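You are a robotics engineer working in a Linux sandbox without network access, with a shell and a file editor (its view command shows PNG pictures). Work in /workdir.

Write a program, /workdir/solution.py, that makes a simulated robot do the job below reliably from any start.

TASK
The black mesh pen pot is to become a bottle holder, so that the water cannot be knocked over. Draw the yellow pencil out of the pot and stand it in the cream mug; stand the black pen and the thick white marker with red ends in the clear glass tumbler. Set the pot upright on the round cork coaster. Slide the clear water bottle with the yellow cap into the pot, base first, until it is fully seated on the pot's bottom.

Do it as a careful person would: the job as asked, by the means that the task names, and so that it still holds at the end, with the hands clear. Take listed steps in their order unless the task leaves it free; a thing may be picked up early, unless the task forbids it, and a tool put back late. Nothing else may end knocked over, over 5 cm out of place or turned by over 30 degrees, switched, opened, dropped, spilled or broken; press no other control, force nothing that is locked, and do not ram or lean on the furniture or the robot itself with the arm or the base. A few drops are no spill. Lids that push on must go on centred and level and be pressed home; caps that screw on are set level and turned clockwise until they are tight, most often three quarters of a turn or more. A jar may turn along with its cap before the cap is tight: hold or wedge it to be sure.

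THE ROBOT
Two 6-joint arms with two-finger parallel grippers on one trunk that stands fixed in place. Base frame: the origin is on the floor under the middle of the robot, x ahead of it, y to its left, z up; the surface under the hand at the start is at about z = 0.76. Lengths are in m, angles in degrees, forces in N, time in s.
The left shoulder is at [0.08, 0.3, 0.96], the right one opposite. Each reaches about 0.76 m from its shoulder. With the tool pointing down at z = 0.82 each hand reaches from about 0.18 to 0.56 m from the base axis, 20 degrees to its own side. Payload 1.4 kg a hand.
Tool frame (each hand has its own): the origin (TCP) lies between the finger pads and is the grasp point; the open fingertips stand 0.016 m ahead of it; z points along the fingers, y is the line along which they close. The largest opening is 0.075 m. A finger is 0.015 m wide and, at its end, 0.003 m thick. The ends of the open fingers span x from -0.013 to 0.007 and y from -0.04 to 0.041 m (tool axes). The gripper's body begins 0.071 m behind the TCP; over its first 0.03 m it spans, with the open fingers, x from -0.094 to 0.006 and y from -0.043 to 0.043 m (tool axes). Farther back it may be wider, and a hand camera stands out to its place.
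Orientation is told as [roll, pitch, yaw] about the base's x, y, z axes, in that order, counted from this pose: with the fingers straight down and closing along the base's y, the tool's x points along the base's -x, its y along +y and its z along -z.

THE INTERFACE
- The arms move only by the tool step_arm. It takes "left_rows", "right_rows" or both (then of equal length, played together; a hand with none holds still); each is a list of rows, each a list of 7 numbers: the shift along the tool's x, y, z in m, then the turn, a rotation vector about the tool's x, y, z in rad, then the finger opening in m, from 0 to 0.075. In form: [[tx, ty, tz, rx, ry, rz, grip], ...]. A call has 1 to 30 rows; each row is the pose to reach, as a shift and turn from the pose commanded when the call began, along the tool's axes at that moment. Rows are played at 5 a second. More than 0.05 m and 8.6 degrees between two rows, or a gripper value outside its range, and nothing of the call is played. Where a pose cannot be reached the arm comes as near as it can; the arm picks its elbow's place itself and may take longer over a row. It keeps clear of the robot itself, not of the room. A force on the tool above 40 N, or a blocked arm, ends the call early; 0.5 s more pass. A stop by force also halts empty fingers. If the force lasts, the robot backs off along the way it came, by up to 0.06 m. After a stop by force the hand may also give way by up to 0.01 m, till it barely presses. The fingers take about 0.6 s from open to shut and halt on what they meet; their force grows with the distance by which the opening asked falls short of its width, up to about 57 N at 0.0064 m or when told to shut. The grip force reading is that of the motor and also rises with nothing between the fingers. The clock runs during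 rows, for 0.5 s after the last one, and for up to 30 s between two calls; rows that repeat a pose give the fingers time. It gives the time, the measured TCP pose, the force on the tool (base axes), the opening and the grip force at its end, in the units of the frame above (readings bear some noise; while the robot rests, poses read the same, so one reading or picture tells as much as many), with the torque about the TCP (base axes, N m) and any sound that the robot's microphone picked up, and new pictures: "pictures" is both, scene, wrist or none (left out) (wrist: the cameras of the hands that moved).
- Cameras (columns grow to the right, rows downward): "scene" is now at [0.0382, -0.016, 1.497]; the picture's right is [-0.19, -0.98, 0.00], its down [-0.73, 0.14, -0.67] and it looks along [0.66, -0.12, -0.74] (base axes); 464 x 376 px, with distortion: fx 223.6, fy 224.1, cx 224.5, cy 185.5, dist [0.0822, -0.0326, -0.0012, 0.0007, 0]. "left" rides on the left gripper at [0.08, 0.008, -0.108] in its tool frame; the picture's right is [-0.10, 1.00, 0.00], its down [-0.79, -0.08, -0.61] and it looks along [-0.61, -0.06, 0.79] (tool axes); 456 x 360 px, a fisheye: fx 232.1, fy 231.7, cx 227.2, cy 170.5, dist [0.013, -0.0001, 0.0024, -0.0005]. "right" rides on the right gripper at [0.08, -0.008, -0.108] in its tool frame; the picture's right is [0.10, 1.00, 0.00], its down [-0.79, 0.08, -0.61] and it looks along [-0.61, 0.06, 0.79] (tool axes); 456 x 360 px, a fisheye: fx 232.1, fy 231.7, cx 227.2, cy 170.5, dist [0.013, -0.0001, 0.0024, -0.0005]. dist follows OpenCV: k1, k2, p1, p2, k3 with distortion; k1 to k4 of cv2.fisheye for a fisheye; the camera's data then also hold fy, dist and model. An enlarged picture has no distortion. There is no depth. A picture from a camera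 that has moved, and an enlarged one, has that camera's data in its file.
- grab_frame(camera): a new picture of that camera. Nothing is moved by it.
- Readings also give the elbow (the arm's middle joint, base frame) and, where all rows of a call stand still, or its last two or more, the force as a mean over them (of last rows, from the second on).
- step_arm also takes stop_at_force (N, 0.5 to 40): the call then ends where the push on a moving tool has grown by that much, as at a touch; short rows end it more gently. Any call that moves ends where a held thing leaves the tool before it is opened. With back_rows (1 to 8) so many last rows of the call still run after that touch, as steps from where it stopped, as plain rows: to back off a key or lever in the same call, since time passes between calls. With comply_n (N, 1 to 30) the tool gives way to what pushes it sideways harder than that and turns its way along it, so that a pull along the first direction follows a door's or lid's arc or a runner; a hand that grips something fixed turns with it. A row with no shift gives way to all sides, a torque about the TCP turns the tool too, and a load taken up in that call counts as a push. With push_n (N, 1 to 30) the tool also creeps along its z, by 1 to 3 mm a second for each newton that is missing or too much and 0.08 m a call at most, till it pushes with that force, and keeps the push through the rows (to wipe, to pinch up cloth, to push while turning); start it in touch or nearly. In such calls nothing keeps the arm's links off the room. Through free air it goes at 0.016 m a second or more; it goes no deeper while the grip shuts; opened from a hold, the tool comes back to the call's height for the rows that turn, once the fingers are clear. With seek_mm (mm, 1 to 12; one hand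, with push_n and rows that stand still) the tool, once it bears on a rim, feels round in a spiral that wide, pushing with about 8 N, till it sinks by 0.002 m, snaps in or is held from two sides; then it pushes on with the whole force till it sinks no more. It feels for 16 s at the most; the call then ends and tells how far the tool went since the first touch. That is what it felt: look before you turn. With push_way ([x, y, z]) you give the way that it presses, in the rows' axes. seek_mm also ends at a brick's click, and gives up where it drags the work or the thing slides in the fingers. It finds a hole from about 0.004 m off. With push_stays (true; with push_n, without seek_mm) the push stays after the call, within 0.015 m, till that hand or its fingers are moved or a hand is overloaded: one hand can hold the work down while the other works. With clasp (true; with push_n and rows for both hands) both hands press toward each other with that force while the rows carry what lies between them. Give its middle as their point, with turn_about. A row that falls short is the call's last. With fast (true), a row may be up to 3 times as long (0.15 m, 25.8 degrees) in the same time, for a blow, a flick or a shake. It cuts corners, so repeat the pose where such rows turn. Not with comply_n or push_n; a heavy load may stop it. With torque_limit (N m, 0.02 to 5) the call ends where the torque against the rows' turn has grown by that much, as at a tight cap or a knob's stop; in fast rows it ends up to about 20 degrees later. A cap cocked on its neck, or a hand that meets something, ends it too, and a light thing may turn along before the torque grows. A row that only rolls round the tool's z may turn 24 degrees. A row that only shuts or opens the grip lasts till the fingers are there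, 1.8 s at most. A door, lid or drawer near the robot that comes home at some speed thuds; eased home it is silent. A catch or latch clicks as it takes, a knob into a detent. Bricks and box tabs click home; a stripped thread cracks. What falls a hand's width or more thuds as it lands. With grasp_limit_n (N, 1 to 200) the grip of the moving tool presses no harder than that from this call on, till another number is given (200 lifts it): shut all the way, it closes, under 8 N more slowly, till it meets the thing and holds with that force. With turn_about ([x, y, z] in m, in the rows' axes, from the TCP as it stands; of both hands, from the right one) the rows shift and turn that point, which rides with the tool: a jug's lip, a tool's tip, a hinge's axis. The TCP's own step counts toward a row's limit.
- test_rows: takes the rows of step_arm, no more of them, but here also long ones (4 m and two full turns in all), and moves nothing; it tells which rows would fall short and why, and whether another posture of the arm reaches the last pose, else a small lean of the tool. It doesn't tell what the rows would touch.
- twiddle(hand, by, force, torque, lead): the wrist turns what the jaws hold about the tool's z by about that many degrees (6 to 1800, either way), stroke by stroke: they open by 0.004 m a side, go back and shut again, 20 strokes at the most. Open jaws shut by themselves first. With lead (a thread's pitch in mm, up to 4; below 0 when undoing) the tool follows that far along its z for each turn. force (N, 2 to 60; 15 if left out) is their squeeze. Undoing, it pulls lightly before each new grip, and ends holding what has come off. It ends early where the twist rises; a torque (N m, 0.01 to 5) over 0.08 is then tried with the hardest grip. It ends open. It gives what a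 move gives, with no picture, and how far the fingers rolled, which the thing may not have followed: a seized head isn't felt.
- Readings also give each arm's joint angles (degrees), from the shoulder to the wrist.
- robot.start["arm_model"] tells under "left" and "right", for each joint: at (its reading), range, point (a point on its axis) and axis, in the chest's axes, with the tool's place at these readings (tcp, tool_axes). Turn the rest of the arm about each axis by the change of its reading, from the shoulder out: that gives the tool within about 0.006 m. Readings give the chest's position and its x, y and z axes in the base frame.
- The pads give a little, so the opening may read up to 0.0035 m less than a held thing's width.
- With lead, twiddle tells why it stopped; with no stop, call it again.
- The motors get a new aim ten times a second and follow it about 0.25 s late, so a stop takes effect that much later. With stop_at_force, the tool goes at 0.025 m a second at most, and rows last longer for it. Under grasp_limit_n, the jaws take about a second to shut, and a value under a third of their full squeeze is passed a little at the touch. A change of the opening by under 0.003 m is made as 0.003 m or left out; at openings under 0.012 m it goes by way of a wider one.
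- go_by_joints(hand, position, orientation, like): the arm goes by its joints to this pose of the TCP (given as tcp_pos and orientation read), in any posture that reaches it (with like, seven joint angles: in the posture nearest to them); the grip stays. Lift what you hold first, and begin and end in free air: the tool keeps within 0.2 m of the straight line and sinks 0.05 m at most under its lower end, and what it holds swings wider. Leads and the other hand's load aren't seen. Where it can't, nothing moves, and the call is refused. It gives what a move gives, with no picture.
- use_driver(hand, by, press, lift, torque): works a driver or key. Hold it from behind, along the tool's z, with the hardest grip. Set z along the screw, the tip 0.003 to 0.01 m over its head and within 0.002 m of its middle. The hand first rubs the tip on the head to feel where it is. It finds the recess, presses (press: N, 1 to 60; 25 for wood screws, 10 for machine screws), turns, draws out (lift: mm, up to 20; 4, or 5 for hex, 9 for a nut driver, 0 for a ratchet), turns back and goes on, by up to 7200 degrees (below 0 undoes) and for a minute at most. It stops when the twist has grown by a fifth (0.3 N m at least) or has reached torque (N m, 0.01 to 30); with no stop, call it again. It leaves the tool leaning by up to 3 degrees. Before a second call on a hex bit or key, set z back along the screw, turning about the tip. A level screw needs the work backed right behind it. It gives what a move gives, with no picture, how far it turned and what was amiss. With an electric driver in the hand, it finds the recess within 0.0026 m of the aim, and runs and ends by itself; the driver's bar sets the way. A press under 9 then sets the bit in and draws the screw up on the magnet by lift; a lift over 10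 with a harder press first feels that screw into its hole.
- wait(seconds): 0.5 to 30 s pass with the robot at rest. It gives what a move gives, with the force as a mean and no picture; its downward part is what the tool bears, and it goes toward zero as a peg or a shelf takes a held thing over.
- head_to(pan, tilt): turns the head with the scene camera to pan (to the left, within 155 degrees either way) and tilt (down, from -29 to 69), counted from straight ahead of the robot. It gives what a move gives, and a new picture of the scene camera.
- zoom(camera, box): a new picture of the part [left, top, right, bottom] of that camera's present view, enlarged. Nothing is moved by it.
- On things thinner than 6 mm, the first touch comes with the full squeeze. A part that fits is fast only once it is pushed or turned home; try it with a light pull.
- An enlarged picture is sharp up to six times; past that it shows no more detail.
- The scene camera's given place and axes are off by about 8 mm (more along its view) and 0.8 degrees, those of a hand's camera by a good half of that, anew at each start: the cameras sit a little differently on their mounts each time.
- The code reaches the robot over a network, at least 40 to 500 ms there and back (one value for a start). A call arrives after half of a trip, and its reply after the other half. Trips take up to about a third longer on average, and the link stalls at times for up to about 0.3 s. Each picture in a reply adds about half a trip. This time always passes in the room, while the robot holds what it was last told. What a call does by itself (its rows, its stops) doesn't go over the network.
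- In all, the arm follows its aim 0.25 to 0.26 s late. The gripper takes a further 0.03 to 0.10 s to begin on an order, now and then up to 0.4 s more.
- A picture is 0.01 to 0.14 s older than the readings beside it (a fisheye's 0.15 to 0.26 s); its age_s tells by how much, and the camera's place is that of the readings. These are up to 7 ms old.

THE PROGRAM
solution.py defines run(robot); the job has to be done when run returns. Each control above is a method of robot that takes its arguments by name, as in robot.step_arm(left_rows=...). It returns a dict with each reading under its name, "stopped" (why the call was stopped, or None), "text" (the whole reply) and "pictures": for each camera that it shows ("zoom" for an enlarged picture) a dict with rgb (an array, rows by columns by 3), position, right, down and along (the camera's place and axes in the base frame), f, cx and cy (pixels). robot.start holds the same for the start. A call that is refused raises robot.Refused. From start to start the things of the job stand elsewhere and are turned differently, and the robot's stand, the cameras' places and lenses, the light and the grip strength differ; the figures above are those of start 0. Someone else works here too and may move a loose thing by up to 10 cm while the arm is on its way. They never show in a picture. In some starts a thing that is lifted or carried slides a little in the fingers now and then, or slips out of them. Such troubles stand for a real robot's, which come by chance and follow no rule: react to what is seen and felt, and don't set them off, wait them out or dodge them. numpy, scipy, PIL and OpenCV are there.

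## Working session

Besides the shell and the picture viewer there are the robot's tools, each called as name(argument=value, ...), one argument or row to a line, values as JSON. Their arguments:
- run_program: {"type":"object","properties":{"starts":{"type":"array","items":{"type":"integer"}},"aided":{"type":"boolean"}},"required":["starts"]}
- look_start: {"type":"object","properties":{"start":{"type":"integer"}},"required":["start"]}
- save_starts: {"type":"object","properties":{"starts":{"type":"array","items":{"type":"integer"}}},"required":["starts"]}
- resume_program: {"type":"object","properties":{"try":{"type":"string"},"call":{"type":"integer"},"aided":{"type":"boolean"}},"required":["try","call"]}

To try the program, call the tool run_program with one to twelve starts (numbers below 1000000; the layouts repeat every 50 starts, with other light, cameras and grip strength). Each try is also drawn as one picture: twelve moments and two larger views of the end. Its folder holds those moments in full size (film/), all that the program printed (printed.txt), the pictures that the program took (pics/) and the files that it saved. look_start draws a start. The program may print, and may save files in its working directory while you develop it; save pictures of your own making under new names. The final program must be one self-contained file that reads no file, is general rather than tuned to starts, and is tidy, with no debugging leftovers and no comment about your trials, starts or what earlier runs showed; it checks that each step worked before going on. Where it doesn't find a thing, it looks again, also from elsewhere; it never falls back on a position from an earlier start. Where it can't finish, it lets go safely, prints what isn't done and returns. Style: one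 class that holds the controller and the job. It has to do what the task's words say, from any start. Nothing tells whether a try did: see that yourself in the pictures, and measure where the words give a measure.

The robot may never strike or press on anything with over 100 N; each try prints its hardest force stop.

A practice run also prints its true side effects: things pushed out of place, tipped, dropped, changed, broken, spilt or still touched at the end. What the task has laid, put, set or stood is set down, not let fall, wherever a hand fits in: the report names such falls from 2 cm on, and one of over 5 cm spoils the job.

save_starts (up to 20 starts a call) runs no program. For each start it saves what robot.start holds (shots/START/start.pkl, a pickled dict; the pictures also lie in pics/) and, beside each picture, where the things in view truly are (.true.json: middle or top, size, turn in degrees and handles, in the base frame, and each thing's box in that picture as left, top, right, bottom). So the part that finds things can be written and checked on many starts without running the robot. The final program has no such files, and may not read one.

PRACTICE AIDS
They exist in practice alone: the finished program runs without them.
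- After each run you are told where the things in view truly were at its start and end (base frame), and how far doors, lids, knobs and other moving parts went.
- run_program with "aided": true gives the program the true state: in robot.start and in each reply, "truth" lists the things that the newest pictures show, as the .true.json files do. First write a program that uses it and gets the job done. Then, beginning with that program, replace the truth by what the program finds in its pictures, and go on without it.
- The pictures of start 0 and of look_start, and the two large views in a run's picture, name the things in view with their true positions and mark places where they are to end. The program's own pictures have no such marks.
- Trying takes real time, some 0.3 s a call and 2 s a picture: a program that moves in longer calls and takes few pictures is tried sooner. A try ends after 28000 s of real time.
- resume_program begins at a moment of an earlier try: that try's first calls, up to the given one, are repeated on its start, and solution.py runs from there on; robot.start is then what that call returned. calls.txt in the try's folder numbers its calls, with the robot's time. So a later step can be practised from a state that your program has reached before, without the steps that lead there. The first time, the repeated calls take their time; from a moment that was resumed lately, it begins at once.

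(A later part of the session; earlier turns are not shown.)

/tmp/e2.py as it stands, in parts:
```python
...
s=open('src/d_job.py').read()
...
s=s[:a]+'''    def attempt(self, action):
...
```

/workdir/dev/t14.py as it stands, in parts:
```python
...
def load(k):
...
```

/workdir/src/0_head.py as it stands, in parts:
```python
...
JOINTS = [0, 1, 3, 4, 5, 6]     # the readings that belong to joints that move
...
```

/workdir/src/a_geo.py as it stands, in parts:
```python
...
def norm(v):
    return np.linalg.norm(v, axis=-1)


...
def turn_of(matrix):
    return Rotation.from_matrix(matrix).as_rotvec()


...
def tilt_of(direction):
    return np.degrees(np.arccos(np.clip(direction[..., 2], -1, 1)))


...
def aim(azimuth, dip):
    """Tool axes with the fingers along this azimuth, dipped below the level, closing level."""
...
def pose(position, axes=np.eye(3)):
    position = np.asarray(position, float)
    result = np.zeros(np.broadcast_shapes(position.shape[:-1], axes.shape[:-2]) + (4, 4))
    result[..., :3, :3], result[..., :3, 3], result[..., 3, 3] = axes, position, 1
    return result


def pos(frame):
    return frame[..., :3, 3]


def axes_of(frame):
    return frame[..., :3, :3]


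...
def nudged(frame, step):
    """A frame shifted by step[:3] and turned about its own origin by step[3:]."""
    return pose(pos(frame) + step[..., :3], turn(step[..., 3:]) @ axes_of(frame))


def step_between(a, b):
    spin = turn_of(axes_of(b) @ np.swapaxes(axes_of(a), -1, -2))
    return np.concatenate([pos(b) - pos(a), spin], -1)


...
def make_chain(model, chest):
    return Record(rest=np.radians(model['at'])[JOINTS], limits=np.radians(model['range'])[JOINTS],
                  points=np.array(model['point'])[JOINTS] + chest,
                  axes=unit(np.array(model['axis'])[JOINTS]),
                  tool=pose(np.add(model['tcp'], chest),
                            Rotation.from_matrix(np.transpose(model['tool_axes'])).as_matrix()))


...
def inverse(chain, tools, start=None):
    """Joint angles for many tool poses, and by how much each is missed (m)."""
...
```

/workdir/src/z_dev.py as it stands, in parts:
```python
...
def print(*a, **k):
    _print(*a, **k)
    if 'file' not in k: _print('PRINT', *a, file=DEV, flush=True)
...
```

```bash
cd /workdir && cat dev/t36.py; cat dev/t37.py; sed -n 1,80p runs/023_start27/dev.txt | cut -c1-260; ls runs/023_start27 runs/023_start27/film
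```

```text
import sys, pickle, glob
sys.path.insert(0,'dev')
from core import *
np.set_printoptions(precision=1, suppress=True, linewidth=220)
for run in sys.argv[1:]:
    L=pickle.load(open(run+'/log.pkl','rb')); out=[]; prev={}
    for m in L['moves']:
        h=m[0]
        if m[4]=='bottle':
            k,kw,rep=L['calls'][m[6]-1]
            rows=np.array(kw[h+'_rows']); S=pose(rows[:,:3],turn(rows[:,3:6]))
            C=m[1]@np.linalg.inv(S[-1])@S
            if rep['stopped']:
                r=int(rep['stopped'].split('row ')[1].split()[0]); d=step_between(m[2],C[r-1])
                print('  STOP',m[6],r,len(C),'cmd',pos(C[r-1])*1000,'read',pos(m[2])*1000,'d',d[:3]*1000,np.degrees(d[3:]),'F',rep[h+'_wrist_force'],'q',np.degrees(m[3]), 'steps',np.round(norm(np.diff(pos(C[max(r-5,0):r+1]),axis=0))*1000))
            else:
                d=step_between(m[2],m[1]); out.append((norm(d[:3])*1000,np.degrees(norm(d[3:])),norm(np.array(rep[h+'_wrist_force']))))
    if out: print(run[5:],'max dev mm,deg,F',np.max(out,0),'median',np.median(out,0))
import sys, pickle, glob
sys.path.insert(0,'dev')
from core import *
np.set_printoptions(precision=1, suppress=True, linewidth=220)
for run in sys.argv[1:]:
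    L=pickle.load(open(run+'/log.pkl','rb')); out=[]; prev={}; grow=[]; n=0; first=None
    for m in L['moves']:
        h=m[0]; ch=make_chain(L['start']['arm_model'][h], L['start']['chest position'])
        k,kw,rep=L['calls'][m[6]-1]
        q=inverse(ch,np.array([m[1],m[2]]),np.array([m[3],m[3]]))[0]; d=np.degrees(q[0]-q[1]); e=step_between(m[2],m[1])
        if m[4]=='bottle':
            if first is None: first=(m[5], pos(m[7])[2]-m[8]['bottle']['centre'][2]+0.1065 if len(m)>7 else 0, tilt_of(axes_of(m[2])[:,2])-90)
            if rep['stopped']:
                n+=1
                if n<4: print('  STOP',m[6],d,'grow %.0f'%(norm((e-prev[h])[:3])*1000),rep[h+'_grip_force'],m[5])
            else: out.append(np.abs(d)); grow.append(norm((e-prev[h])[:3])*1000)
        prev[h]=e*(not rep['stopped'])
    if out: print(run[5:],np.max(out,0),'grow',np.sort(grow)[-3:],'gap %.4f height %.4f dip %.0f'%first)
[8 380/15s]   stand stand [748.1 -11.    0. ] tilt 0 q 2.13 1 107520
[8 380/16s]   stand bottle [ 425.1 -228.6    0. ] tilt 0 q 1.90 1 107520
[8 380/17s]   stand mug [524.6 242.5   0. ] tilt 0 q 1.72 1 107520
[8 380/17s]   stand pot [ 573.3 -119.2    6. ] tilt 0 q 1.58 1 107520
[8 380/18s]   stand coaster [694.6 198.7   0. ] tilt 0 q 0.98 1 107520
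[8 380/18s]   stand coaster [ 570.3 -121.     0. ] tilt 0 q 1.48 1 49
[8 380/18s]   stand tumbler [513.8  23.3   0. ] tilt 0 q 3.88 1 107520
[9 380/25s]   learn left True [-0.6 -0.1  0.  -0.   0.  -0. ]
[11 380/33s]   learn right True [-0.  -1.1 -2.4 -0.6  0.2  0.1]
[12 380/36s]   inside pencil pot [ 578.5 -149.     8.2] tilt 19 q 0.35 3
[12 380/36s]   inside pencil mug [526.6 225.8   9.9] tilt 10 q 2.11 3
[12 380/36s]   inside marker pot [ 588.6 -140.6    9.6] tilt 19 q 0.37 3
[12 380/36s]   inside marker tumbler [498.9  23.9  14.3] tilt 0 q 2.20 3
[12 380/37s]   inside pen pot [ 571.2 -125.1    8.7] tilt 8 q 0.17 3
[12 380/37s]   inside pen tumbler [527.9  11.2  14.5] tilt 9 q 2.70 3
[12 380/37s]   stand coaster [ 571.1 -120.8    0. ] tilt 0 q 1.47 3 169
[12 380/37s]   stand pot [ 573.8 -119.2    6. ] tilt 0 q 1.58 3 169
[12 380/37s]   stand bottle [ 424.7 -227.8    0. ] tilt 0 q 1.86 3 169
[12 380/37s] STOCK [{'bottle': 'pot'}]
[12 380/37s]  plan bottle left cost 3.8 [ 424.7 -227.8  959.3] az -56 dip 10
[12 380/37s]  plan bottle right cost 3.1 [ 424.7 -227.8  960.2] az 8 dip 20
[12 380/37s] PICK bottle right
[14 391/44s]  fingers right 0.053 gap 0.0528
[17 397/51s]   settle [ 0.7  1.5 -0.3 -0.  -0.2  0. ] lead [-7.4 -0.2  0.   1.4  0.3  0. ]
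[18 397/55s]   learn left True [ 0.2 -0.5 -0.1 -0.   0.  -0.1]
[20 397/61s]   learn right True [ 0.1 -0.8 -3.3  0.2  0.2 -0.3]
[22 397/66s]   stand bottle [ 425.5 -229.4    0. ] tilt 0 q 1.70 3 8649
[22 397/66s]  plan bottle right cost 3.1 [ 425.5 -229.4  960.2] az 8 dip 20
[24 402/70s]   settle [ 0.2  0.7 -1.8  0.1 -0.1 -0.3] lead [-7.1 -0.4  1.9  1.4  0.1  0.3]
[25 405/74s]   settle [ 0.7 -0.  -2.1  0.3  0.1 -0.3] lead [-7.1 -0.4  1.9  1.4  0.1  0.3]
[26 407/78s]  fingers right 0.0 gap 0.0297
   TEXT 27 t: 410.1 right joints allow a turn about the tool's z of: [110.0, -120.0] stops so far: 1 stopped in row 10 (right hand): the arm was blocked; the commanded pose is now the measured one
PRINT Setback: the right arm was stopped: stopped in row 10 (right hand): the arm was blocked; the commanded pose is now the measured one.
[27 410/88s]  plan place ('right', None) [ 426.9 -229.2  957. ] az 8 dip 20
   TEXT 28 t: 414.2 right joints allow a turn about the tool's z of: [110.0, -120.0] stops so far: 2 stopped in row 12 (right hand): the arm was blocked; the commanded pose is now the measured one
PRINT Setback: the right arm was stopped: stopped in row 12 (right hand): the arm was blocked; the commanded pose is now the measured one.
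[28 414/98s]  plan place ('right', None) [ 426.9 -229.2  957. ] az 8 dip 20
[31 419/111s]  fingers right 0.053 gap 0.0534
[32 422/115s] SET DOWN
[40 427/129s]   stand stand [748.4 -11.1   0. ] tilt 0 q 2.13 1 107520
[40 427/130s]   stand bottle [ 414.  -229.5    0. ] tilt 0 q 1.90 1 107520
[40 427/130s]   stand bottle [ 418.9 -233.1    0. ] tilt 0 q 1.21 1 49
[40 427/130s]   stand mug [524.6 242.5   0. ] tilt 0 q 1.72 1 107520
[40 427/131s]   stand pot [ 573.4 -119.2    6. ] tilt 0 q 1.59 1 107520
[40 427/131s]   stand coaster [694.6 198.3   0. ] tilt 0 q 0.98 1 107520
[40 427/131s]   stand coaster [ 570.5 -121.     0. ] tilt 0 q 1.49 1 49
[40 427/132s]   stand tumbler [514.2  23.3   0. ] tilt 0 q 3.88 1 107520
[41 427/138s]   learn left True [-0.2  0.9  0.4  0.  -0.1  0.2]
[43 427/143s]   learn right True [ 0.4  2.   3.4 -0.2 -0.3  0.4]
[44 427/146s]   inside pencil pot [ 585.7 -126.5    9.6] tilt 26 q 0.50 3
[44 427/146s]   inside pencil mug [527.2 226.2  10.1] tilt 10 q 2.11 3
[44 427/147s]   inside marker pot [ 598.9 -111.3   10.4] tilt 30 q 0.32 3
[44 427/147s]   inside marker tumbler [499.1  24.   14.2] tilt 0 q 2.20 3
[44 427/147s]   inside pen pot [ 593.2 -126.9    9.2] tilt 7 q 0.26 3
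[44 427/147s]   inside pen tumbler [528.4  11.2  14.3] tilt 9 q 2.70 3
[44 427/147s]   stand coaster [ 570.5 -121.     0. ] tilt 0 q 1.49 3 169
[44 427/147s]   stand pot [ 573.9 -119.1    6. ] tilt 0 q 1.58 3 169
[44 427/147s]   stand bottle [ 413.8 -229.1    0. ] tilt 0 q 1.88 3 169
[44 427/147s] STOCK [{'bottle': 'pot'}]
[44 427/148s]  plan bottle left cost 3.8 [ 413.8 -229.1  959.3] az -56 dip 10
[44 427/148s]  plan bottle right cost 3.8 [ 413.8 -229.1  961.8] az 8 dip 30
[44 427/148s] PICK bottle left
[46 438/154s]  fingers left 0.053 gap 0.0534
[48 444/163s]   settle [-0.8  0.1 -3.3  0.3  0.6  0. ] lead [-0.1 -1.3  1.8 -0.1 -0.8 -0.3]
[49 444/165s]   learn left False [0. 0. 0. 0. 0. 0.]
[51 444/171s]   learn right True [ 0.3 -1.   1.   0.   0.  -0. ]
[53 444/175s]   stand bottle [ 413.2 -228.5    0. ] tilt 0 q 1.70 3 8649
[53 444/175s]  plan bottle left cost 3.8 [ 413.2 -228.5  959.3] az -56 dip 10
[55 449/180s]   settle [ 0.5 -0.7  1.  -0.3 -0.3  0. ] lead [ 0.7 -1.7  3.7 -0.4 -1.3 -0.4]
[56 452/184s]   settle [-0.2 -0.5 -1.2 -0.2 -0.2 -0.1] lead [ 0.7 -1.7  3.7 -0.4 -1.3 -0.4]
[57 454/187s]  fingers left 0.0 gap 0.0303
[59 458/199s]   settle [ 1.6 -1.6 -3.5 -0.1 -0.  -0. ] lead [-1.9 -0.4  6.3 -0.1 -1.1 -0.4]
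[59 458/199s] LIFTED gap 0.0303
[60 460/210s]  plan place ('left', 'pot') [ 574.2 -119.4  967.1] az -40 dip 10
[61 466/230s]   settle [ 1.9  0.5  2.9 -0.4 -0.4  0.1] lead [-0.9 -0.2  3.2 -0.  -0.5 -0.2]
[62 466/233s]   learn left False [0. 0. 0. 0. 0. 0.]
[63 466/238s]   learn right True [-0.   1.3 -1.6 -0.   0.1  0.1]
[65 466/245s]   stand pot [ 572.8 -119.8    6. ] tilt 0 q 1.28 2 8649
[65 466/245s]   stand coaster [ 570.8 -122.     0. ] tilt 0 q 1.56 2 8649
[65 466/245s]   stand tumbler [514.2  23.3   0. ] tilt 0 q 3.94 2 8649
runs/023_start27:
calls.txt
dev.txt
film
film.png
log.pkl
pics
printed.txt
solution.py

runs/023_start27/film:
00_0s.png
01_37s.png
02_76s.png
03_111s.png
04_170s.png
05_242s.png
06_375s.png
07_494s.png
08_646s.png
09_758s.png
10_899s.png
11_1040s.png
```

```bash
cd /workdir && cat > dev/t41.py <<'E'
import sys, pickle, numpy as np
sys.path.insert(0,'dev')
from core import *
np.set_printoptions(precision=1, suppress=True, linewidth=220)
L=pickle.load(open('runs/%s/log.pkl'%sys.argv[1],'rb'))
a,b=int(sys.argv[2]),int(sys.argv[3])
for i,(k,kw,rep) in enumerate(L['calls']):
    if a<=i+1<=b and k=='step_arm':
        h='left' if 'left_rows' in kw else 'right'
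        rows=np.array(kw[h+'_rows'])
        print(i+1,h,len(rows),'last',rows[-1,:3]*1000,np.degrees(rows[-1,3:6]),'grip',rows[-1,6], {k:v for k,v in kw.items() if 'rows' not in k})
        print('    ',rep['t'],rep[h+'_tcp_pos'],rep[h+'_orientation'],'J',rep[h+'_joint angles'],'F',rep[h+'_wrist_force'],rep[h+'_ft_torque'],'gap',rep[h+'_finger_gap'],rep['stopped'])
        if rep['stopped']: print(rows[:,:6]*[1000,1000,1000,57.3,57.3,57.3]); print(rep['text'][-900:])
E
python3 dev/t41.py 023_start27 22 44
```

```text
23 right 7 last [15.8 -2.5 19. ] [-0.1  0.3 -0.8] grip 0.053 {}
     401.2 [0.3926, -0.2245, 1.0346] [17.2, -79.4, -11.7] J [17.9, -35.2, 0.0, 151.7, -16.1, 101.9, 5.3] F [-1.0, 0.6, 2.5] [0.02, 0.05, -0.06] gap 0.0528 None
24 right 3 last [-9.7  0.2 -1.7] [-0.3 -1.2  0.1] grip 0.053 {}
     402.4 [0.393, -0.2242, 1.037] [17.7, -79.8, -12.2] J [18.0, -35.3, 0.0, 151.5, -16.2, 102.0, 5.2] F [1.2, 1.2, -1.7] [0.06, 0.01, -0.04] gap 0.0528 None
25 right 10 last [33.  -1.1 25.5] [ 0.1  1.  -0.3] grip 0.053 {}
     405.0 [0.4137, -0.2222, 1.0082] [17.6, -79.7, -12.1] J [16.7, -25.9, 0.0, 154.2, -28.3, 100.8, 5.0] F [-0.9, 1.1, 2.4] [0.01, 0.06, -0.04] gap 0.0528 None
26 right 3 last [ 0.  0. -0.] [ 0.  0. -0.] grip 0.0 {'grasp_limit_n': 30}
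     407.0 [0.4143, -0.2221, 1.0071] [16.9, -79.9, -11.0] J [16.5, -25.6, 0.0, 154.5, -29.1, 100.2, 4.7] F [-1.7, -1.3, -0.3] [-0.01, 0.07, 0.0] gap 0.0297 None
27 right 10 last [-82.5   5.1  -7.1] [-0.4 -9.5  1.8] grip 0.0 {}
     410.1 [0.4067, -0.2251, 1.0157] [8.7, -75.6, -3.0] J [16.3, -28.9, 0.0, 149.5, -16.2, 100.1, 4.8] F [-1.5, -0.3, -2.2] [0.09, -0.12, -0.01] gap 0.0297 stopped in row 10 (right hand): the arm was blocked; the commanded pose is now the measured one
[[-12.8   1.    0.6  -0.2  -2.3   0.5]
 [-25.6   2.    1.3  -0.3  -4.7   0.9]
 [-38.4   3.    1.9  -0.5  -7.    1.4]
 [-51.2   4.    2.6  -0.7  -9.4   1.8]
 [-56.9   4.1   0.8  -0.6  -9.4   1.8]
 [-65.6   4.4  -1.9  -0.5  -9.5   1.8]
 [-74.2   4.6  -4.5  -0.4  -9.5   1.8]
 [-79.8   5.   -6.3  -0.4  -9.5   1.8]
 [-82.5   5.1  -7.1  -0.4  -9.5   1.8]
 [-82.5   5.1  -7.1  -0.4  -9.5   1.8]]
5, 0.3187, 1.0924]
left_orientation: [-0.8, -54.5, -36.0]
left_wrist_force: [-0.1, -0.8, -0.2]
left_ft_torque: [0.02, 0.0, 0.06]
left_finger_gap: 0.0306
left_grip_force: 0.0
left_joint angles: [-25.6, -22.5, 0.0, 107.0, 62.6, 43.7, -47.6]
left_elbow: [-0.0132, 0.2651, 1.2039]
right_tcp_pos: [0.4067, -0.2251, 1.0157]
right_orientation: [8.7, -75.6, -3.0]
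right_wrist_force: [-1.5, -0.3, -2.2]
right_ft_torque: [0.09, -0.12, -0.01]
right_finger_gap: 0.0297
right_grip_force: 29.5
right_joint angles: [16.3, -28.9, 0.0, 149.5, -16.2, 100.1, 4.8]
right_elbow: [-0.0431, -0.3301, 1.191]
right joints allow a turn about the tool's z of: [110.0, -120.0]
chest position: [0.0001, 0.0001, 0.9599]
chest axes: [[1.0, 0.0, -0.0001], [0.0, 1.0, 0.0], [0.0001, 0.0, 1.0]]
head pan, tilt: [0.0, 52.1]
stops so far: 1
stopped in row 10 (right hand): the arm was blocked; the commanded pose is now the measured one
28 right 12 last [ 7.2  2.  17.8] [ 0.1 -4.8 -0.4] grip 0.0 {}
     414.2 [0.4222, -0.2206, 1.0087] [17.0, -81.2, -11.4] J [16.6, -23.0, 0.0, 154.1, -32.5, 100.7, 4.2] F [-0.8, -1.2, -0.6] [0.03, 0.07, -0.04] gap 0.0297 stopped in row 12 (right hand): the arm was blocked; the commanded pose is now the measured one
[[-29.3   2.6  -0.3  -0.4  -5.8   1. ]
 [-58.6   5.3  -0.6  -0.8 -11.6   2.1]
 [-71.3   6.6  -1.7  -1.  -14.1   2.5]
 [-52.1   6.2   4.4  -0.9 -12.7   2.3]
 [-42.2   6.    7.4  -0.9 -12.7   2.3]
 [-37.2   5.9   8.9  -0.9 -12.7   2.3]
 [-32.2   5.8  10.4  -0.9 -12.6   2.3]
 [-22.4   4.8  12.3  -0.7 -10.7   1.6]
 [-12.5   3.9  14.1  -0.4  -8.7   0.9]
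 [ -2.7   2.9  15.9  -0.2  -6.8   0.3]
 [  7.2   2.   17.8   0.1  -4.8  -0.4]
 [  7.2   2.   17.8   0.1  -4.8  -0.4]]
0.3255, 0.3185, 1.0924]
left_orientation: [-0.8, -54.5, -36.0]
left_wrist_force: [0.6, -0.3, -0.8]
left_ft_torque: [-0.01, 0.02, -0.02]
left_finger_gap: 0.0306
left_grip_force: 0.1
left_joint angles: [-25.6, -22.5, 0.0, 107.0, 62.6, 43.7, -47.6]
left_elbow: [-0.0132, 0.2651, 1.2039]
right_tcp_pos: [0.4222, -0.2206, 1.0087]
right_orientation: [17.0, -81.2, -11.4]
right_wrist_force: [-0.8, -1.2, -0.6]
right_ft_torque: [0.03, 0.07, -0.04]
right_finger_gap: 0.0297
right_grip_force: 29.1
right_joint angles: [16.6, -23.0, 0.0, 154.1, -32.5, 100.7, 4.2]
right_elbow: [-0.0198, -0.3239, 1.2031]
right joints allow a turn about the tool's z of: [110.0, -120.0]
chest position: [-0.0, 0.0001, 0.9599]
chest axes: [[1.0, 0.0, 0.0], [0.0, 1.0, 0.0], [0.0, 0.0, 1.0]]
head pan, tilt: [0.0, 52.1]
stops so far: 2
stopped in row 12 (right hand): the arm was blocked; the commanded pose is now the measured one
29 right 8 last [ 5.3 -0.8  0.2] [ 0.1  1.2 -0.8] grip 0.0 {}
     416.8 [0.4233, -0.2201, 1.0081] [16.0, -81.1, -9.9] J [16.4, -22.7, 0.0, 153.8, -32.5, 100.0, 4.0] F [-4.2, -0.6, 1.1] [0.14, 0.11, -0.03] gap 0.0294 None
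30 right 2 last [-4.9  1.1  0.9] [-0.6 -1.   0.6] grip 0.0 {}
     417.9 [0.4238, -0.2198, 1.0089] [16.4, -81.3, -10.1] J [16.3, -22.5, 0.0, 153.8, -32.8, 99.8, 3.9] F [-0.6, -0.9, 0.0] [0.03, 0.08, -0.03] gap 0.0294 None
31 right 3 last [-0.  0.  0.] [-0. -0. -0.] grip 0.053 {'grasp_limit_n': 30}
     419.3 [0.4239, -0.22, 1.0089] [15.7, -81.4, -9.4] J [16.3, -22.5, 0.0, 153.8, -32.8, 99.8, 3.8] F [-1.2, 0.9, -0.2] [0.04, -0.02, -0.01] gap 0.0534 None
32 right 11 last [-52.4   1.3  -0.7] [ 0.2 -0.8 -1.2] grip 0.053 {}
     422.1 [0.432, -0.2194, 1.0558] [8.3, -81.9, -2.0] J [16.1, -25.5, 0.0, 144.2, -20.5, 99.6, 2.6] F [0.8, -0.1, -3.0] [0.06, -0.06, -0.04] gap 0.0534 None
33 left 4 last [0.3 1.2 2.1] [-0.   9.4 -0.7] grip 0.03 {}
     423.6 [0.3275, 0.3176, 1.09] [-1.3, -45.8, -35.5] J [-20.0, -17.8, 0.0, 100.4, 68.4, 52.9, -46.2] F [-2.3, -0.8, -2.4] [0.03, -0.06, -0.08] gap 0.0306 None
34 right 11 last [ -34.3 -101.  -124.8] [-24.3  26.9 -20.3] grip 0.053 {}
     426.6 [0.3221, -0.3323, 1.1066] [-14.4, -51.8, 47.5] J [-25.2, -25.7, 0.0, 105.8, 62.2, 49.3, -51.2] F [0.5, 1.8, -2.3] [-0.06, 0.03, -0.02] gap 0.0534 None
```

```bash
cd /workdir && python3 dev/t41.py 023_start27 122 130 | grep -v -E '^(left_|chest|head|right_|[0-9., ]+\]$)'; grep -H TEXT runs/0[12]*/dev.txt | cut -c1-330 | head -40
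```

```text
122 right 9 last [17.6 -0.5 23.2] [0.2 0.2 0.2] grip 0.053 {}
     559.6 [0.5506, -0.0985, 1.0485] [3.4, -70.9, 17.5] J [22.7, 11.0, 0.0, 104.3, -6.2, 91.5, 1.7] F [-2.1, -1.3, 1.3] [0.02, 0.05, 0.01] gap 0.0534 None
123 right 9 last [18.9  1.5 27.8] [-0.2 -0.6 -0.2] grip 0.053 {}
     562.1 [0.5664, -0.091, 1.0164] [3.2, -70.6, 17.8] J [22.8, 16.5, 0.0, 104.6, -11.7, 91.5, 1.7] F [-3.6, -1.2, 0.2] [-0.05, 0.05, -0.01] gap 0.0534 None
124 right 3 last [0. 0. 0.] [-0. -0. -0.] grip 0.0 {'grasp_limit_n': 30}
     564.1 [0.5673, -0.0902, 1.0182] [3.4, -71.1, 17.5] J [22.8, 16.6, 0.0, 104.6, -12.3, 91.6, 1.7] F [-3.1, -1.4, -0.4] [-0.06, -0.02, -0.05] gap 0.0297 None
125 right 15 last [-102.1    0.9  -28.6] [-0.  -9.4  0.3] grip 0.0 {}
     568.2 [0.5626, -0.0937, 1.041] [2.4, -66.8, 18.2] J [22.7, 15.5, 0.0, 97.1, 0.6, 91.7, 1.8] F [0.2, 0.2, -0.4] [0.12, -0.22, 0.01] gap 0.0297 stopped in row 15 (right hand): the arm was blocked; the commanded pose is now the measured one
[[ -11.2    0.5   -1.5   -0.    -1.9    0.1]
 [ -22.4    0.9   -3.1   -0.    -3.7    0.2]
 [ -33.6    1.4   -4.6   -0.1   -5.6    0.3]
 [ -44.9    1.9   -6.1   -0.1   -7.5    0.4]
 [ -56.1    2.3   -7.7   -0.1   -9.3    0.5]
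 [ -61.6    2.3  -10.5   -0.1   -9.6    0.5]
 [ -66.2    2.1  -12.5   -0.1   -9.6    0.4]
 [ -72.4    1.8  -15.3   -0.1   -9.6    0.4]
 [ -79.6    1.5  -18.5   -0.1   -9.5    0.4]
 [ -86.7    1.3  -21.7   -0.    -9.5    0.3]
 [ -92.9    1.   -24.4   -0.    -9.5    0.3]
 [ -97.4    0.9  -26.5   -0.    -9.5    0.3]
 [-100.2    0.9  -27.7   -0.    -9.4    0.3]
 [-102.1    0.9  -28.6   -0.    -9.4    0.3]
 [-102.1    0.9  -28.6   -0.    -9.4    0.3]]
right joints allow a turn about the tool's z of: [110.0, -120.0]
stops so far: 3
stopped in row 15 (right hand): the arm was blocked; the commanded pose is now the measured one
126 right 19 last [-10.1 -36.6 108.4] [ 0.4 -4.4 -1.5] grip 0.0 {}
     573.1 [0.6747, -0.0904, 1.0118] [0.3, -71.3, 20.1] J [18.4, 39.0, 0.0, 72.7, -3.0, 88.1, -0.5] F [-7.4, -3.0, -2.5] [0.1, -0.05, 0.01] gap 0.0297 None
127 right 2 last [-5.3 -0.   0.9] [-0.  -0.   0.7] grip 0.0 {}
     574.1 [0.6766, -0.0898, 1.0123] [0.4, -71.0, 20.0] J [18.4, 39.6, 0.0, 71.2, -1.8, 88.1, -0.5] F [-7.4, -3.0, -4.7] [0.09, -0.2, -0.01] gap 0.0297 None
128 right 3 last [ 0.  0. -0.] [ 0. -0.  0.] grip 0.053 {'grasp_limit_n': 30}
     576.0 [0.6825, -0.0881, 1.0292] [0.4, -73.6, 19.9] J [18.3, 39.7, 0.0, 69.5, -2.8, 88.0, -0.5] F [1.1, 0.1, 0.0] [-0.01, 0.01, 0.01] gap 0.0528 stopped in row 3 (right hand): the arm was blocked; the commanded pose is now the measured one
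[[ 0.  0. -0.  0. -0.  0.]
 [ 0.  0. -0.  0. -0.  0.]
 [ 0.  0. -0.  0. -0.  0.]]
ft_wrist_force: [0.4, -0.8, -0.4]
right joints allow a turn about the tool's z of: [120.0, -110.0]
stops so far: 4
stopped in row 3 (right hand): the arm was blocked; the commanded pose is now the measured one
129 left 4 last [-0.1  0.7  2.4] [ 0.2  8.5 -0.6] grip 0.053 {}
     577.5 [0.3277, 0.3186, 1.0896] [-1.5, -44.5, -35.1] J [-19.5, -17.1, 0.0, 99.5, 69.3, 54.1, -45.9] F [-1.8, -0.6, -3.4] [-0.03, -0.06, -0.05] gap 0.0531 None
130 right 20 last [  42.2 -105.7 -430.1] [ -9.8  19.  -14.4] grip 0.053 {}
     582.5 [0.3217, -0.3353, 1.1029] [-13.0, -52.1, 45.8] J [-26.4, -25.4, 0.0, 106.3, 62.1, 48.4, -51.3] F [3.0, 0.8, -1.8] [-0.04, -0.02, -0.11] gap 0.0528 None
runs/011_start0/dev.txt:   TEXT 236 t: 422.2 right joints allow a turn about the tool's z of: [130.0, -100.0] stopped in row 4 (right hand): the held thing left the tool; the commanded pose is now the measured one
runs/011_start0/dev.txt:   TEXT 263 t: 467.2 right joints allow a turn about the tool's z of: [130.0, -100.0] stopped in row 4 (right hand): the held thing left the tool; the commanded pose is now the measured one
runs/014_start0/dev.txt:   TEXT 236 t: 457.5 right joints allow a turn about the tool's z of: [120.0, -110.0] stopped in row 10 (right hand): the held thing left the tool; the commanded pose is now the measured one
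runs/020_start13/dev.txt:   TEXT 176 t: 241.2 left joints allow a turn about the tool's z of: [150.0, -90.0] stops so far: 1 stopped in row 10 (left hand): the arm was blocked (hand on something outside); the commanded pose is now the measured one
runs/020_start15/dev.txt:   TEXT 9 t: 12.3 right joints allow a turn about the tool's z of: [100.0, -140.0] heard: thud
runs/020_start16/dev.txt:   TEXT 196 t: 311.9 right joints allow a turn about the tool's z of: [140.0, -100.0] stopped in row 15 (right hand): the held thing left the tool; the commanded pose is now the measured one
runs/020_start18/dev.txt:   TEXT 244 t: 336.4 right joints allow a turn about the tool's z of: [110.0, -120.0] stops so far: 1 stopped in row 3 (right hand): the arm was blocked; the commanded pose is now the measured one
runs/022_start19/dev.txt:   TEXT 320 t: 527.7 right hand out of reach, approached as far as the arm can: row 1 (row 1: the arm can't take that pose from this posture; short by 0.0 m and 4.0 degrees) right joints allow a turn about the tool's z of: [130.0, -110.0]
runs/022_start21/dev.txt:   TEXT 259 t: 374.1 left hand out of reach, approached as far as the arm can: row 1 (row 1: the arm can't take that pose from this posture; short by 0.0 m and 4.0 degrees) left joints allow a turn about the tool's z of: [120.0, -120.0]
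runs/022_start21/dev.txt:   TEXT 314 t: 458.7 left hand out of reach, approached as far as the arm can: row 1 (row 1: the arm can't take that pose from this posture; short by 0.0 m and 6.0 degrees) left joints allow a turn about the tool's z of: [120.0, -120.0]
runs/022_start22/dev.txt:   TEXT 171 t: 266.0 left joints allow a turn about the tool's z of: [120.0, -120.0] stopped in row 9 (left hand): the held thing left the tool; the commanded pose is now the measured one
runs/022_start23/dev.txt:   TEXT 84 t: 127.0 left hand out of reach, approached as far as the arm can: row 1 (row 1: the arm can't take that pose from this posture; short by 0.0 m and 3.0 degrees) left joints allow a turn about the tool's z of: [90.0, -150.0]
runs/022_start26/dev.txt:   TEXT 311 t: 543.4 right hand out of reach, approached as far as the arm can: row 1 (row 1: the arm can't take that pose from this posture; short by 0.0 m and 3.0 degrees) right joints allow a turn about the tool's z of: [120.0, -110.0]
runs/022_start27/dev.txt:   TEXT 285 t: 408.3 right joints allow a turn about the tool's z of: [100.0, -130.0] stops so far: 1 stopped in row 24 (right hand): the arm was blocked (hand on something outside); the commanded pose is now the measured one
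runs/022_start27/dev.txt:   TEXT 286 t: 415.3 right joints allow a turn about the tool's z of: [110.0, -120.0] stops so far: 2 stopped in row 25 (right hand): the arm was blocked (hand on something outside); the commanded pose is now the measured one
runs/022_start27/dev.txt:   TEXT 287 t: 418.0 right joints allow a turn about the tool's z of: [110.0, -120.0] stops so far: 3 stopped in row 5 (right hand): the arm was blocked (hand on something outside); the commanded pose is now the measured one
runs/022_start27/dev.txt:   TEXT 288 t: 420.6 right joints allow a turn about the tool's z of: [110.0, -120.0] stops so far: 4 stopped in row 4 (right hand): the arm was blocked (hand on something outside); the commanded pose is now the measured one
runs/022_start27/dev.txt:   TEXT 289 t: 423.1 right joints allow a turn about the tool's z of: [110.0, -120.0] stops so far: 5 stopped in row 4 (right hand): the arm was blocked (hand on something outside); the commanded pose is now the measured one
runs/022_start27/dev.txt:   TEXT 290 t: 425.6 right joints allow a turn about the tool's z of: [110.0, -120.0] stops so far: 6 stopped in row 4 (right hand): the arm was blocked (hand on something outside); the commanded pose is now the measured one
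runs/022_start27/dev.txt:   TEXT 291 t: 428.1 right joints allow a turn about the tool's z of: [110.0, -120.0] stops so far: 7 stopped in row 4 (right hand): the arm was blocked (hand on something outside); the commanded pose is now the measured one
runs/022_start27/dev.txt:   TEXT 292 t: 430.6 right joints allow a turn about the tool's z of: [110.0, -120.0] stops so far: 8 stopped in row 4 (right hand): the arm was blocked (hand on something outside); the commanded pose is now the measured one
runs/022_start27/dev.txt:   TEXT 299 t: 437.4 right joints allow a turn about the tool's z of: [110.0, -120.0] stops so far: 9 stopped in row 5 (right hand): the arm was blocked (hand on something outside); the commanded pose is now the measured one
runs/022_start27/dev.txt:   TEXT 300 t: 440.4 right joints allow a turn about the tool's z of: [110.0, -120.0] stops so far: 10 stopped in row 6 (right hand): the arm was blocked (hand on something outside); the commanded pose is now the measured one
runs/022_start27/dev.txt:   TEXT 301 t: 442.9 right joints allow a turn about the tool's z of: [110.0, -120.0] stops so far: 11 stopped in row 4 (right hand): the arm was blocked (hand on something outside); the commanded pose is now the measured one
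runs/022_start27/dev.txt:   TEXT 302 t: 445.4 right joints allow a turn about the tool's z of: [110.0, -120.0] stops so far: 12 stopped in row 4 (right hand): the arm was blocked (hand on something outside); the commanded pose is now the measured one
runs/022_start27/dev.txt:   TEXT 303 t: 448.1 right joints allow a turn about the tool's z of: [110.0, -120.0] stops so far: 13 stopped in row 4 (right hand): the arm was blocked (hand on something outside); the commanded pose is now the measured one
runs/022_start27/dev.txt:   TEXT 304 t: 450.8 right joints allow a turn about the tool's z of: [110.0, -120.0] stops so far: 14 stopped in row 4 (right hand): the arm was blocked (hand on something outside); the commanded pose is now the measured one
runs/022_start27/dev.txt:   TEXT 305 t: 453.4 right joints allow a turn about the tool's z of: [110.0, -120.0] stops so far: 15 stopped in row 4 (right hand): the arm was blocked (hand on something outside); the commanded pose is now the measured one
runs/023_start27/dev.txt:   TEXT 27 t: 410.1 right joints allow a turn about the tool's z of: [110.0, -120.0] stops so far: 1 stopped in row 10 (right hand): the arm was blocked; the commanded pose is now the measured one
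runs/023_start27/dev.txt:   TEXT 28 t: 414.2 right joints allow a turn about the tool's z of: [110.0, -120.0] stops so far: 2 stopped in row 12 (right hand): the arm was blocked; the commanded pose is now the measured one
runs/023_start27/dev.txt:   TEXT 125 t: 568.2 right joints allow a turn about the tool's z of: [110.0, -120.0] stops so far: 3 stopped in row 15 (right hand): the arm was blocked; the commanded pose is now the measured one
runs/023_start27/dev.txt:   TEXT 128 t: 576.0 right joints allow a turn about the tool's z of: [120.0, -110.0] stops so far: 4 stopped in row 3 (right hand): the arm was blocked; the commanded pose is now the measured one
```

```bash
cd /workdir && python3 - <<'E'
import pickle,numpy as np
L=pickle.load(open('runs/022_start27/log.pkl','rb'))
print(L['start']['arm_model']['right'])
print(L['start']['text'][:3000])
E
```

```text
{'at': [-0.29, 7.54, 0.0, 118.49, 53.24, 90.38, -0.31], 'range': [[-148.0, 173.0], [-88.0, 118.0], [0.0, 0.0], [2.0, 175.0], [-88.0, 88.0], [2.0, 178.0], [-118.0, 118.0]], 'point': [[0.06, -0.3, -0.0409], [0.08, -0.3001, 0.0], [0.08, -0.3001, 0.0], [0.1146, -0.3003, 0.2617], [0.3481, -0.3014, 0.1661], [0.3885, -0.3017, 0.0926], [0.3495, -0.3017, 0.0568]], 'axis': [[0.0, 0.0, 1.0], [0.005, 1.0, 0.0], [0.0, 0.0, 0.0], [0.005, 1.0, 0.0], [0.005, 1.0, 0.0], [-0.9999, 0.005, -0.0128], [0.0127, -0.0068, -0.9999]], 'slides': [False, False, False, False, False, False, False], 'tcp': [0.3071, -0.3026, -0.0747], 'tool_axes': [[-0.9999, -0.0003, -0.0127], [-0.0002, 1.0, -0.0068], [0.0127, -0.0068, -0.9999]]}
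t: 0.0
left_tcp_pos: [0.398, 0.3002, 0.8846]
left_orientation: [0.5, -0.2, -0.5]
left_wrist_force: [-0.4, -0.5, 0.9]
left_ft_torque: [0.0, 0.0, 0.03]
left_finger_gap: 0.075
left_grip_force: 0.1
left_joint angles: [0.3, 26.7, 0.0, 93.3, 59.8, 90.5, -0.2]
left_elbow: [0.199, 0.2989, 1.196]
right_tcp_pos: [0.3071, -0.3027, 0.8853]
right_orientation: [-0.4, -0.7, 0.0]
right_wrist_force: [0.3, -0.6, 0.7]
right_ft_torque: [0.0, 0.02, 0.02]
right_finger_gap: 0.075
right_grip_force: 0.1
right_joint angles: [-0.3, 7.5, 0.0, 118.5, 53.2, 90.4, -0.3]
right_elbow: [0.1151, -0.3, 1.222]
chest position: [-0.0, 0.0001, 0.9599]
chest axes: [[1.0, 0.0, 0.0], [0.0, 1.0, 0.0], [0.0, 0.0, 1.0]]
head pan, tilt: [1.9, 58.3]
```

```bash
cd /workdir && sed -n '266,298p' runs/023_start27/calls.txt | cut -c1-200; wc -l runs/023_start27/calls.txt; head -3 runs/023_start27/calls.txt | cut -c1-200; python3 dev/t41.py 020_start18 241 246 | grep -v -E '^(left_|chest|head|right_|[0-9., ]+\]$)'
```

```text
266 375.9 s zoom
267 376.0 s grab_frame
268 376.7 s zoom
269 377.1 s grab_frame
270 378.4 s step_arm
271 379.7 s step_arm
272 379.8 s zoom
273 380.0 s zoom
274 380.2 s zoom
275 380.3 s zoom
276 380.6 s zoom
277 380.8 s zoom
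278 384.9 s grab_frame
279 385.6 s zoom
280 386.0 s grab_frame
281 386.5 s zoom
282 390.0 s step_arm
283 391.4 s step_arm
284 394.8 s step_arm
285 396.0 s step_arm
286 397.2 s step_arm
287 397.3 s grab_frame
288 397.9 s zoom
289 398.1 s grab_frame
290 398.6 s zoom
291 398.8 s zoom
292 401.2 s step_arm
293 402.4 s step_arm
294 405.0 s step_arm
295 407.0 s step_arm
296 410.1 s step_arm
297 414.2 s step_arm
298 416.8 s step_arm
719 runs/023_start27/calls.txt
1 3.4 s step_arm
2 6.8 s step_arm
3 8.2 s step_arm
241 right 8 last [-5.6  1.4 -2.3] [-0.  -1.4  0.2] grip 0.0 {}
     332.4 [0.7013, -0.0333, 1.0811] [9.5, -81.0, 14.2] J [22.1, 46.9, 0.0, 51.9, 0.1, 88.3, 1.2] F [16.3, 6.9, -0.1] [-0.01, 0.1, -0.02] gap 0.0301 None
242 right 3 last [-11.6   0.8   0.2] [-0.4 -1.3  0. ] grip 0.0 {}
     333.5 [0.7023, -0.0322, 1.0957] [11.7, -82.4, 12.2] J [22.1, 46.9, 0.0, 50.0, 0.5, 88.2, 1.3] F [6.2, 2.7, -0.4] [-0.08, 0.08, 0.02] gap 0.0301 None
243 right 3 last [ 8.1 -1.1 -1.2] [ 0.1  0.8 -0.1] grip 0.0 {}
     334.7 [0.7019, -0.0321, 1.0839] [10.5, -81.6, 13.4] J [22.1, 46.9, 0.0, 52.0, -0.7, 88.2, 1.3] F [7.1, 2.0, -3.3] [0.02, 0.0, -0.01] gap 0.0301 None
244 right 3 last [-8.2 -1.2 -0.8] [ 0.1 -0.6 -0. ] grip 0.0 {}
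     336.4 [0.6978, -0.0348, 1.0663] [7.4, -77.7, 16.4] J [22.0, 47.2, 0.0, 51.9, 3.1, 88.1, 1.2] F [-0.8, -1.2, -0.7] [-0.06, 0.06, 0.04] gap 0.0301 stopped in row 3 (right hand): the arm was blocked; the commanded pose is now the measured one
[[-4.2 -0.5  0.1  0.  -0.3 -0. ]
 [-8.2 -1.2 -0.8  0.1 -0.6 -0. ]
 [-8.2 -1.2 -0.8  0.1 -0.6 -0. ]]
os: [0.3182, 0.3207, 1.0821]
right joints allow a turn about the tool's z of: [110.0, -120.0]
stops so far: 1
stopped in row 3 (right hand): the arm was blocked; the commanded pose is now the measured one
245 right 30 last [  54.1   -7.2 -191.6] [ -0.3 -12.9  -1. ] grip 0.0 {}
     343.3 [0.5183, -0.1194, 1.0091] [14.3, -84.5, 9.5] J [20.2, 7.1, 0.0, 132.2, -44.0, 86.5, 1.0] F [4.8, 2.0, -4.2] [-0.04, 0.12, -0.05] gap 0.0298 None
246 right 3 last [ 4.6  0.1 -7.4] [-0. -0. -0.] grip 0.0 {}
     344.5 [0.512, -0.1219, 1.0042] [13.8, -84.7, 9.9] J [20.2, 6.5, 0.0, 134.5, -45.8, 86.5, 0.9] F [3.8, 1.5, -4.3] [0.01, 0.13, -0.03] gap 0.0298 None
```

```bash
cd /workdir && cat > dev/exp_head.py <<'E'
import pickle
np.set_printoptions(precision=1, suppress=True, linewidth=220)
class X:
    def __init__(s, robot, run, call, hand):
        L = pickle.load(open('/workdir/runs/%s/log.pkl' % run, 'rb'))
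        full = pickle.load(open('/workdir/runs/022_start27/log.pkl', 'rb'))['start'] if 'arm_model' not in L['start'] else L['start']
        s.r, s.h = robot, hand
        s.chain = make_chain(full['arm_model'][hand], full['chest position'])
        s.cmd = [m for m in L['moves'] if m[0] == hand and m[6] <= call][-1][1]
        s.note(robot.start)
    def note(s, rep):
        h = s.h
        s.read = pose(rep[h + '_tcp_pos'], Rotation.from_euler('xyz', rep[h + '_orientation'], degrees=True).as_matrix() @ aim(0, 90))
        s.q = np.radians(rep[h + '_joint angles'])[JOINTS]; s.rep = rep
    def go(s, goals, grip=0.0, tag='', **kw):
        steps = np.linalg.inv(s.cmd) @ np.array(goals)
        rows = np.c_[pos(steps), turn_of(axes_of(steps)), np.full(len(steps), grip)]
        t0 = s.rep['t']; before = s.read
        rep = s.r.step_arm(**{s.h + '_rows': rows.tolist()}, **kw); s.note(rep); s.cmd = goals[-1]
        q = inverse(s.chain, np.array([s.cmd, s.read]), np.array([s.q, s.q]))[0]; e = step_between(s.read, s.cmd)
        print(tag, len(rows), 'dt %.1f' % (rep['t'] - t0), 'z %.1f' % (pos(s.read)[2] * 1000), 'dip %.1f' % (tilt_of(axes_of(s.read)[:, 2]) - 90), 'dev', np.r_[e[:3] * 1000, np.degrees(norm(e[3:]))], 'dq', np.degrees(q[0] - q[1]), 'F', rep[s.h + '_wrist_force'], rep[s.h + '_ft_torque'], (rep['stopped'] or '')[:70])
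        return rep['stopped']
E
cat > dev/exp1.py <<'E'
def run(robot):
    x = X(robot, '023_start27', 26, 'right'); base = x.cmd
    side = axes_of(base)[:, 1]
    def at(up, pitch): return nudged(base, np.r_[0, 0, up / 1000, -np.radians(pitch) * side])
    for i in range(1, 18):
        g = at(5 * i, min(0.8 * i, 9.5))
        if x.go([g, g], tag=str(i)): break
E
cat src/0_head.py src/a_geo.py dev/exp_head.py dev/exp1.py > solution.py
```

```text
(no output)
```

resume_program(
  try="023_start27",
  call=295,
  aided=true,
)

```text
start 27: the program ran to its end; ended at 415 s after 7 calls; force stops 0; side effects: water/cap is still touched; picture: runs/024_start27/film.png
truly, at the start (base frame, m): pencil middle [0.437, 0.035, 0.849], turned -178.0 degrees; mug middle [0.515, 0.246, 0.807], turned 152.0 degrees; marker pen middle [0.398, 0.049, 0.831], turned 48.0 degrees; tumbler middle [0.521, 0.021, 0.806], turned 106.0 degrees; pen middle [0.419, 0.058, 0.835], turned -123.0 degrees; pen pot middle [0.405, 0.034, 0.809], turned -59.0 degrees; coaster middle [0.579, -0.124, 0.763], turned -36.0 degrees; water bottle middle [0.431, -0.23, 0.866], turned -50.0 degrees; lid middle [0.431, -0.23, 0.97], turned -50.0 degrees; control key middle [0.367, -0.639, 0.785], slid to -0.0 (shut 0.0, open 0.004); backtick key middle [0.44, -0.621, 0.792], slid to -0.0 (shut 0.0, open 0.004); tab key middle [0.423, -0.63, 0.79], slid to -0.0 (shut 0.0, open 0.004); caps lock key middle [0.405, -0.636, 0.788], slid to -0.0 (shut 0.0, open 0.004); pen middle [0.74, 0.345, 0.765], turned -6.0 degrees; escape key middle [0.464, -0.616, 0.795], slid to -0.0 (shut 0.0, open 0.004); shift key middle [0.387, -0.645, 0.787], slid to -0.0 (shut 0.0, open 0.004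)
truly, at the end (base frame, m): pencil middle [0.536, 0.207, 0.852], turned 93.0 degrees; mug middle [0.515, 0.246, 0.807], turned 152.0 degrees; marker pen middle [0.506, 0.021, 0.839], turned 48.0 degrees; tumbler middle [0.521, 0.021, 0.806], turned 106.0 degrees; pen middle [0.542, 0.0, 0.842], turned 121.0 degrees; pen pot middle [0.581, -0.122, 0.815], turned -83.0 degrees; coaster middle [0.579, -0.124, 0.763], turned -36.0 degrees; water bottle middle [0.421, -0.232, 0.867], turned -50.0 degrees; lid middle [0.423, -0.233, 0.97], turned -50.0 degrees; memory stick middle [0.8, -0.203, 0.764], turned -78.0 degrees; escape key middle [0.464, -0.616, 0.795], slid to -0.0 (shut 0.0, open 0.004); headphones middle [0.638, -0.578, 0.802], turned -90.0 degrees; backtick key middle [0.44, -0.621, 0.792], slid to -0.0 (shut 0.0, open 0.004); memory stick middle [0.8, -0.152, 0.764], turned -103.0 degrees; headphone stand middle [0.76, -0.01, 0.901], turned -90.0 degrees; headphone lead middle [0.62, -0.567, 0.77]
truly, parts that move: control key slides from 0 (shut) to 4 (open) mm: -0 at the start, -0 to -0 on the way, -0 at the end; backtick key slides from 0 (shut) to 4 (open) mm: -0 at the start, -0 to -0 on the way, -0 at the end; tab key slides from 0 (shut) to 4 (open) mm: -0 at the start, -0 to -0 on the way, -0 at the end; caps lock key slides from 0 (shut) to 4 (open) mm: -0 at the start, -0 to -0 on the way, -0 at the end; escape key slides from 0 (shut) to 4 (open) mm: -0 at the start, -0 to -0 on the way, -0 at the end; shift key slides from 0 (shut) to 4 (open) mm: -0 at the start, -0 to -0 on the way, -0 at the end; one key slides from 0 (shut) to 4 (open) mm: -0 at the start, -0 to -0 on the way, -0 at the end
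1 2 dt 1.1 z 1008.3 dip 9.6 dev [-0.8 -1.1  1.2  0.3] dq [-0.1 -0.4  0.2  0.   0.1 -0.1] F [2.9, 0.0, 1.0] [-0.03, -0.05, 0.0] 
2 2 dt 1.0 z 1008.6 dip 9.6 dev [-0.5 -0.9  5.9  1.1] dq [ 0.  -0.9  0.1 -0.3  0.2 -0. ] F [5.2, 0.6, -2.2] [0.06, -0.22, 0.02] 
3 2 dt 1.0 z 1008.7 dip 9.6 dev [ 0.5  0.  10.8  1.9] dq [ 0.  -1.1 -0.3 -0.6  0.1  0.1] F [3.5, 0.3, -2.3] [-0.05, -0.1, 0.04] 
4 2 dt 1.0 z 1009.0 dip 9.8 dev [ 2.   1.1 15.5  3. ] dq [ 0.1 -1.1 -0.4 -1.4  0.1  0.3] F [4.7, 1.9, -0.2] [-0.05, -0.03, 0.05] 
5 2 dt 1.0 z 1009.3 dip 10.0 dev [ 2.6  1.2 20.2  4. ] dq [ 0.  -1.4 -0.4 -2.2  0.   0.2] F [5.2, 0.8, -3.5] [-0.04, -0.11, 0.07] 
6 2 dt 1.0 z 1009.4 dip 10.4 dev [ 4.6  2.2 25.1  5.2] dq [ 0.1 -1.2 -0.6 -3.4  0.1  0.2] F [3.7, 0.5, -4.2] [0.03, -0.18, -0.04] 
7 2 dt 1.6 z 1007.3 dip 10.7 dev [ 5.7  2.6 32.2  6.3] dq [ 0.4 -1.5 -1.  -3.8  0.5 -0.2] F [-1.1, -1.0, -0.2] [0.02, -0.04, 0.01] stopped in row 2 (right hand): the arm was blocked; the commanded pose
```

```bash
cd /workdir && cat > dev/t42.py <<'E'
import sys, pickle, glob
sys.path.insert(0,'dev')
from core import *
np.set_printoptions(precision=1, suppress=True, linewidth=220)
for run in sys.argv[1:]:
    L=pickle.load(open(run+'/log.pkl','rb')); prev={}; out=[]
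    for m in L['moves']:
        h=m[0]; k,kw,rep=L['calls'][m[6]-1]
        if m[4]=='bottle' and h in prev:
            e=step_between(m[2],m[1]); mv=step_between(prev[h][2],m[2]); ask=step_between(prev[h][1],m[1])
            out.append('%s%d:%.0f/%.1f mv %.1f ask %.0f'%('STOP ' if rep['stopped'] else '',m[6],norm(e[:3])*1000,np.degrees(norm(e[3:])),norm(mv[:3])*1000,norm(ask[:3])*1000)) if norm(mv[:3])<0.003 and norm(e[:3])>0.028 or rep['stopped'] else 0
            hh=h
        prev[h]=m
    print(run[5:],hh,' | '.join(out[:6]))
E
python3 dev/t42.py runs/020_start1[0-9] runs/022_start2[0-9] runs/022_start19 runs/023_start27 2>&1 | cut -c1-260
```

```text
020_start10 right 241:33/6.9 mv 1.9 ask 2
020_start11 right 257:52/7.7 mv 2.1 ask 4 | 266:36/7.4 mv 2.1 ask 1
020_start12 right 240:53/8.7 mv 0.7 ask 2 | 241:56/8.6 mv 2.0 ask 5 | 243:39/6.9 mv 2.8 ask 4 | 244:41/6.9 mv 0.4 ask 2
020_start13 right 
020_start14 right 252:42/7.5 mv 2.7 ask 2 | 254:33/5.9 mv 1.1 ask 1 | 255:33/5.9 mv 1.7 ask 2
020_start15 right 234:35/6.6 mv 2.7 ask 3 | 244:34/6.8 mv 2.2 ask 1
020_start16 right 277:51/8.5 mv 1.1 ask 2
020_start17 right 235:49/7.8 mv 1.9 ask 3 | 238:38/6.5 mv 1.5 ask 4 | 244:53/8.4 mv 2.0 ask 2
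020_start18 right 235:46/7.4 mv 0.8 ask 7 | STOP 244:92/14.0 mv 18.3 ask 8
022_start20 right 288:35/6.5 mv 2.3 ask 4
022_start21 right 
022_start22 right 313:43/7.4 mv 1.3 ask 2
022_start23 right 292:42/7.1 mv 1.4 ask 5 | 298:60/9.6 mv 2.1 ask 3
022_start24 right 
022_start25 right 301:37/6.6 mv 0.7 ask 2 | 302:33/6.1 mv 2.6 ask 6
022_start26 right 282:40/7.0 mv 2.3 ask 3 | 288:54/9.1 mv 1.5 ask 3
022_start27 right STOP 285:58/11.0 mv 192.2 ask 208 | STOP 286:51/8.0 mv 189.8 ask 200 | STOP 287:42/7.2 mv 12.8 ask 3 | STOP 288:41/7.7 mv 1.7 ask 1 | STOP 289:43/7.9 mv 2.7 ask 0 | STOP 290:42/7.8 mv 1.5 ask 0
022_start29 right 283:37/7.3 mv 0.9 ask 2
022_start19 right 
023_start27 right STOP 27:73/13.8 mv 11.9 ask 83 | STOP 28:4/1.3 mv 17.6 ask 83 | 66:55/9.1 mv 2.6 ask 9 | 71:45/7.2 mv 1.1 ask 7 | 72:40/6.6 mv 0.9 ask 5 | 73:34/5.4 mv 1.4 ask 7
```

```bash
cd /workdir && cat > dev/exp1.py <<'E'
def run(robot):
    x = X(robot, '023_start27', 26, 'right'); base = x.read
    side = axes_of(base)[:, 1]
    def at(up, pitch, fwd=0): return nudged(base, np.r_[fwd / 1000, 0, up / 1000, -np.radians(pitch) * side])
    def trial(tag, up, pitch, repeat=1, **kw):
        st = x.go([at(up * s, pitch * s) for s in (0.25, 0.5, 0.75, 1) + (1,) * repeat], tag=tag, **kw)
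        if st: x.cmd = x.read
        x.go([nudged(x.cmd, s * step_between(x.cmd, base)) for s in (0.25, 0.5, 0.75, 1)], tag='   back')
    trial('28/7', 28, 7)
    trial('34/4', 34, 4)
    trial('36/6 norepeat', 36, 6, 0)
    trial('36/6 stop_at', 36, 6, stop_at_force=40)
    trial('36/6 fast', 36, 6, fast=True)
    trial('36/6 torque', 36, 6, torque_limit=5)
    x.go([base] * 3, tag='hard', grasp_limit_n=200)
    trial('36/6 hard', 36, 6)
    trial('36/6 comply', 36, 6, comply_n=30)
E
cat src/0_head.py src/a_geo.py dev/exp_head.py dev/exp1.py > solution.py
```

```text
(no output)
```

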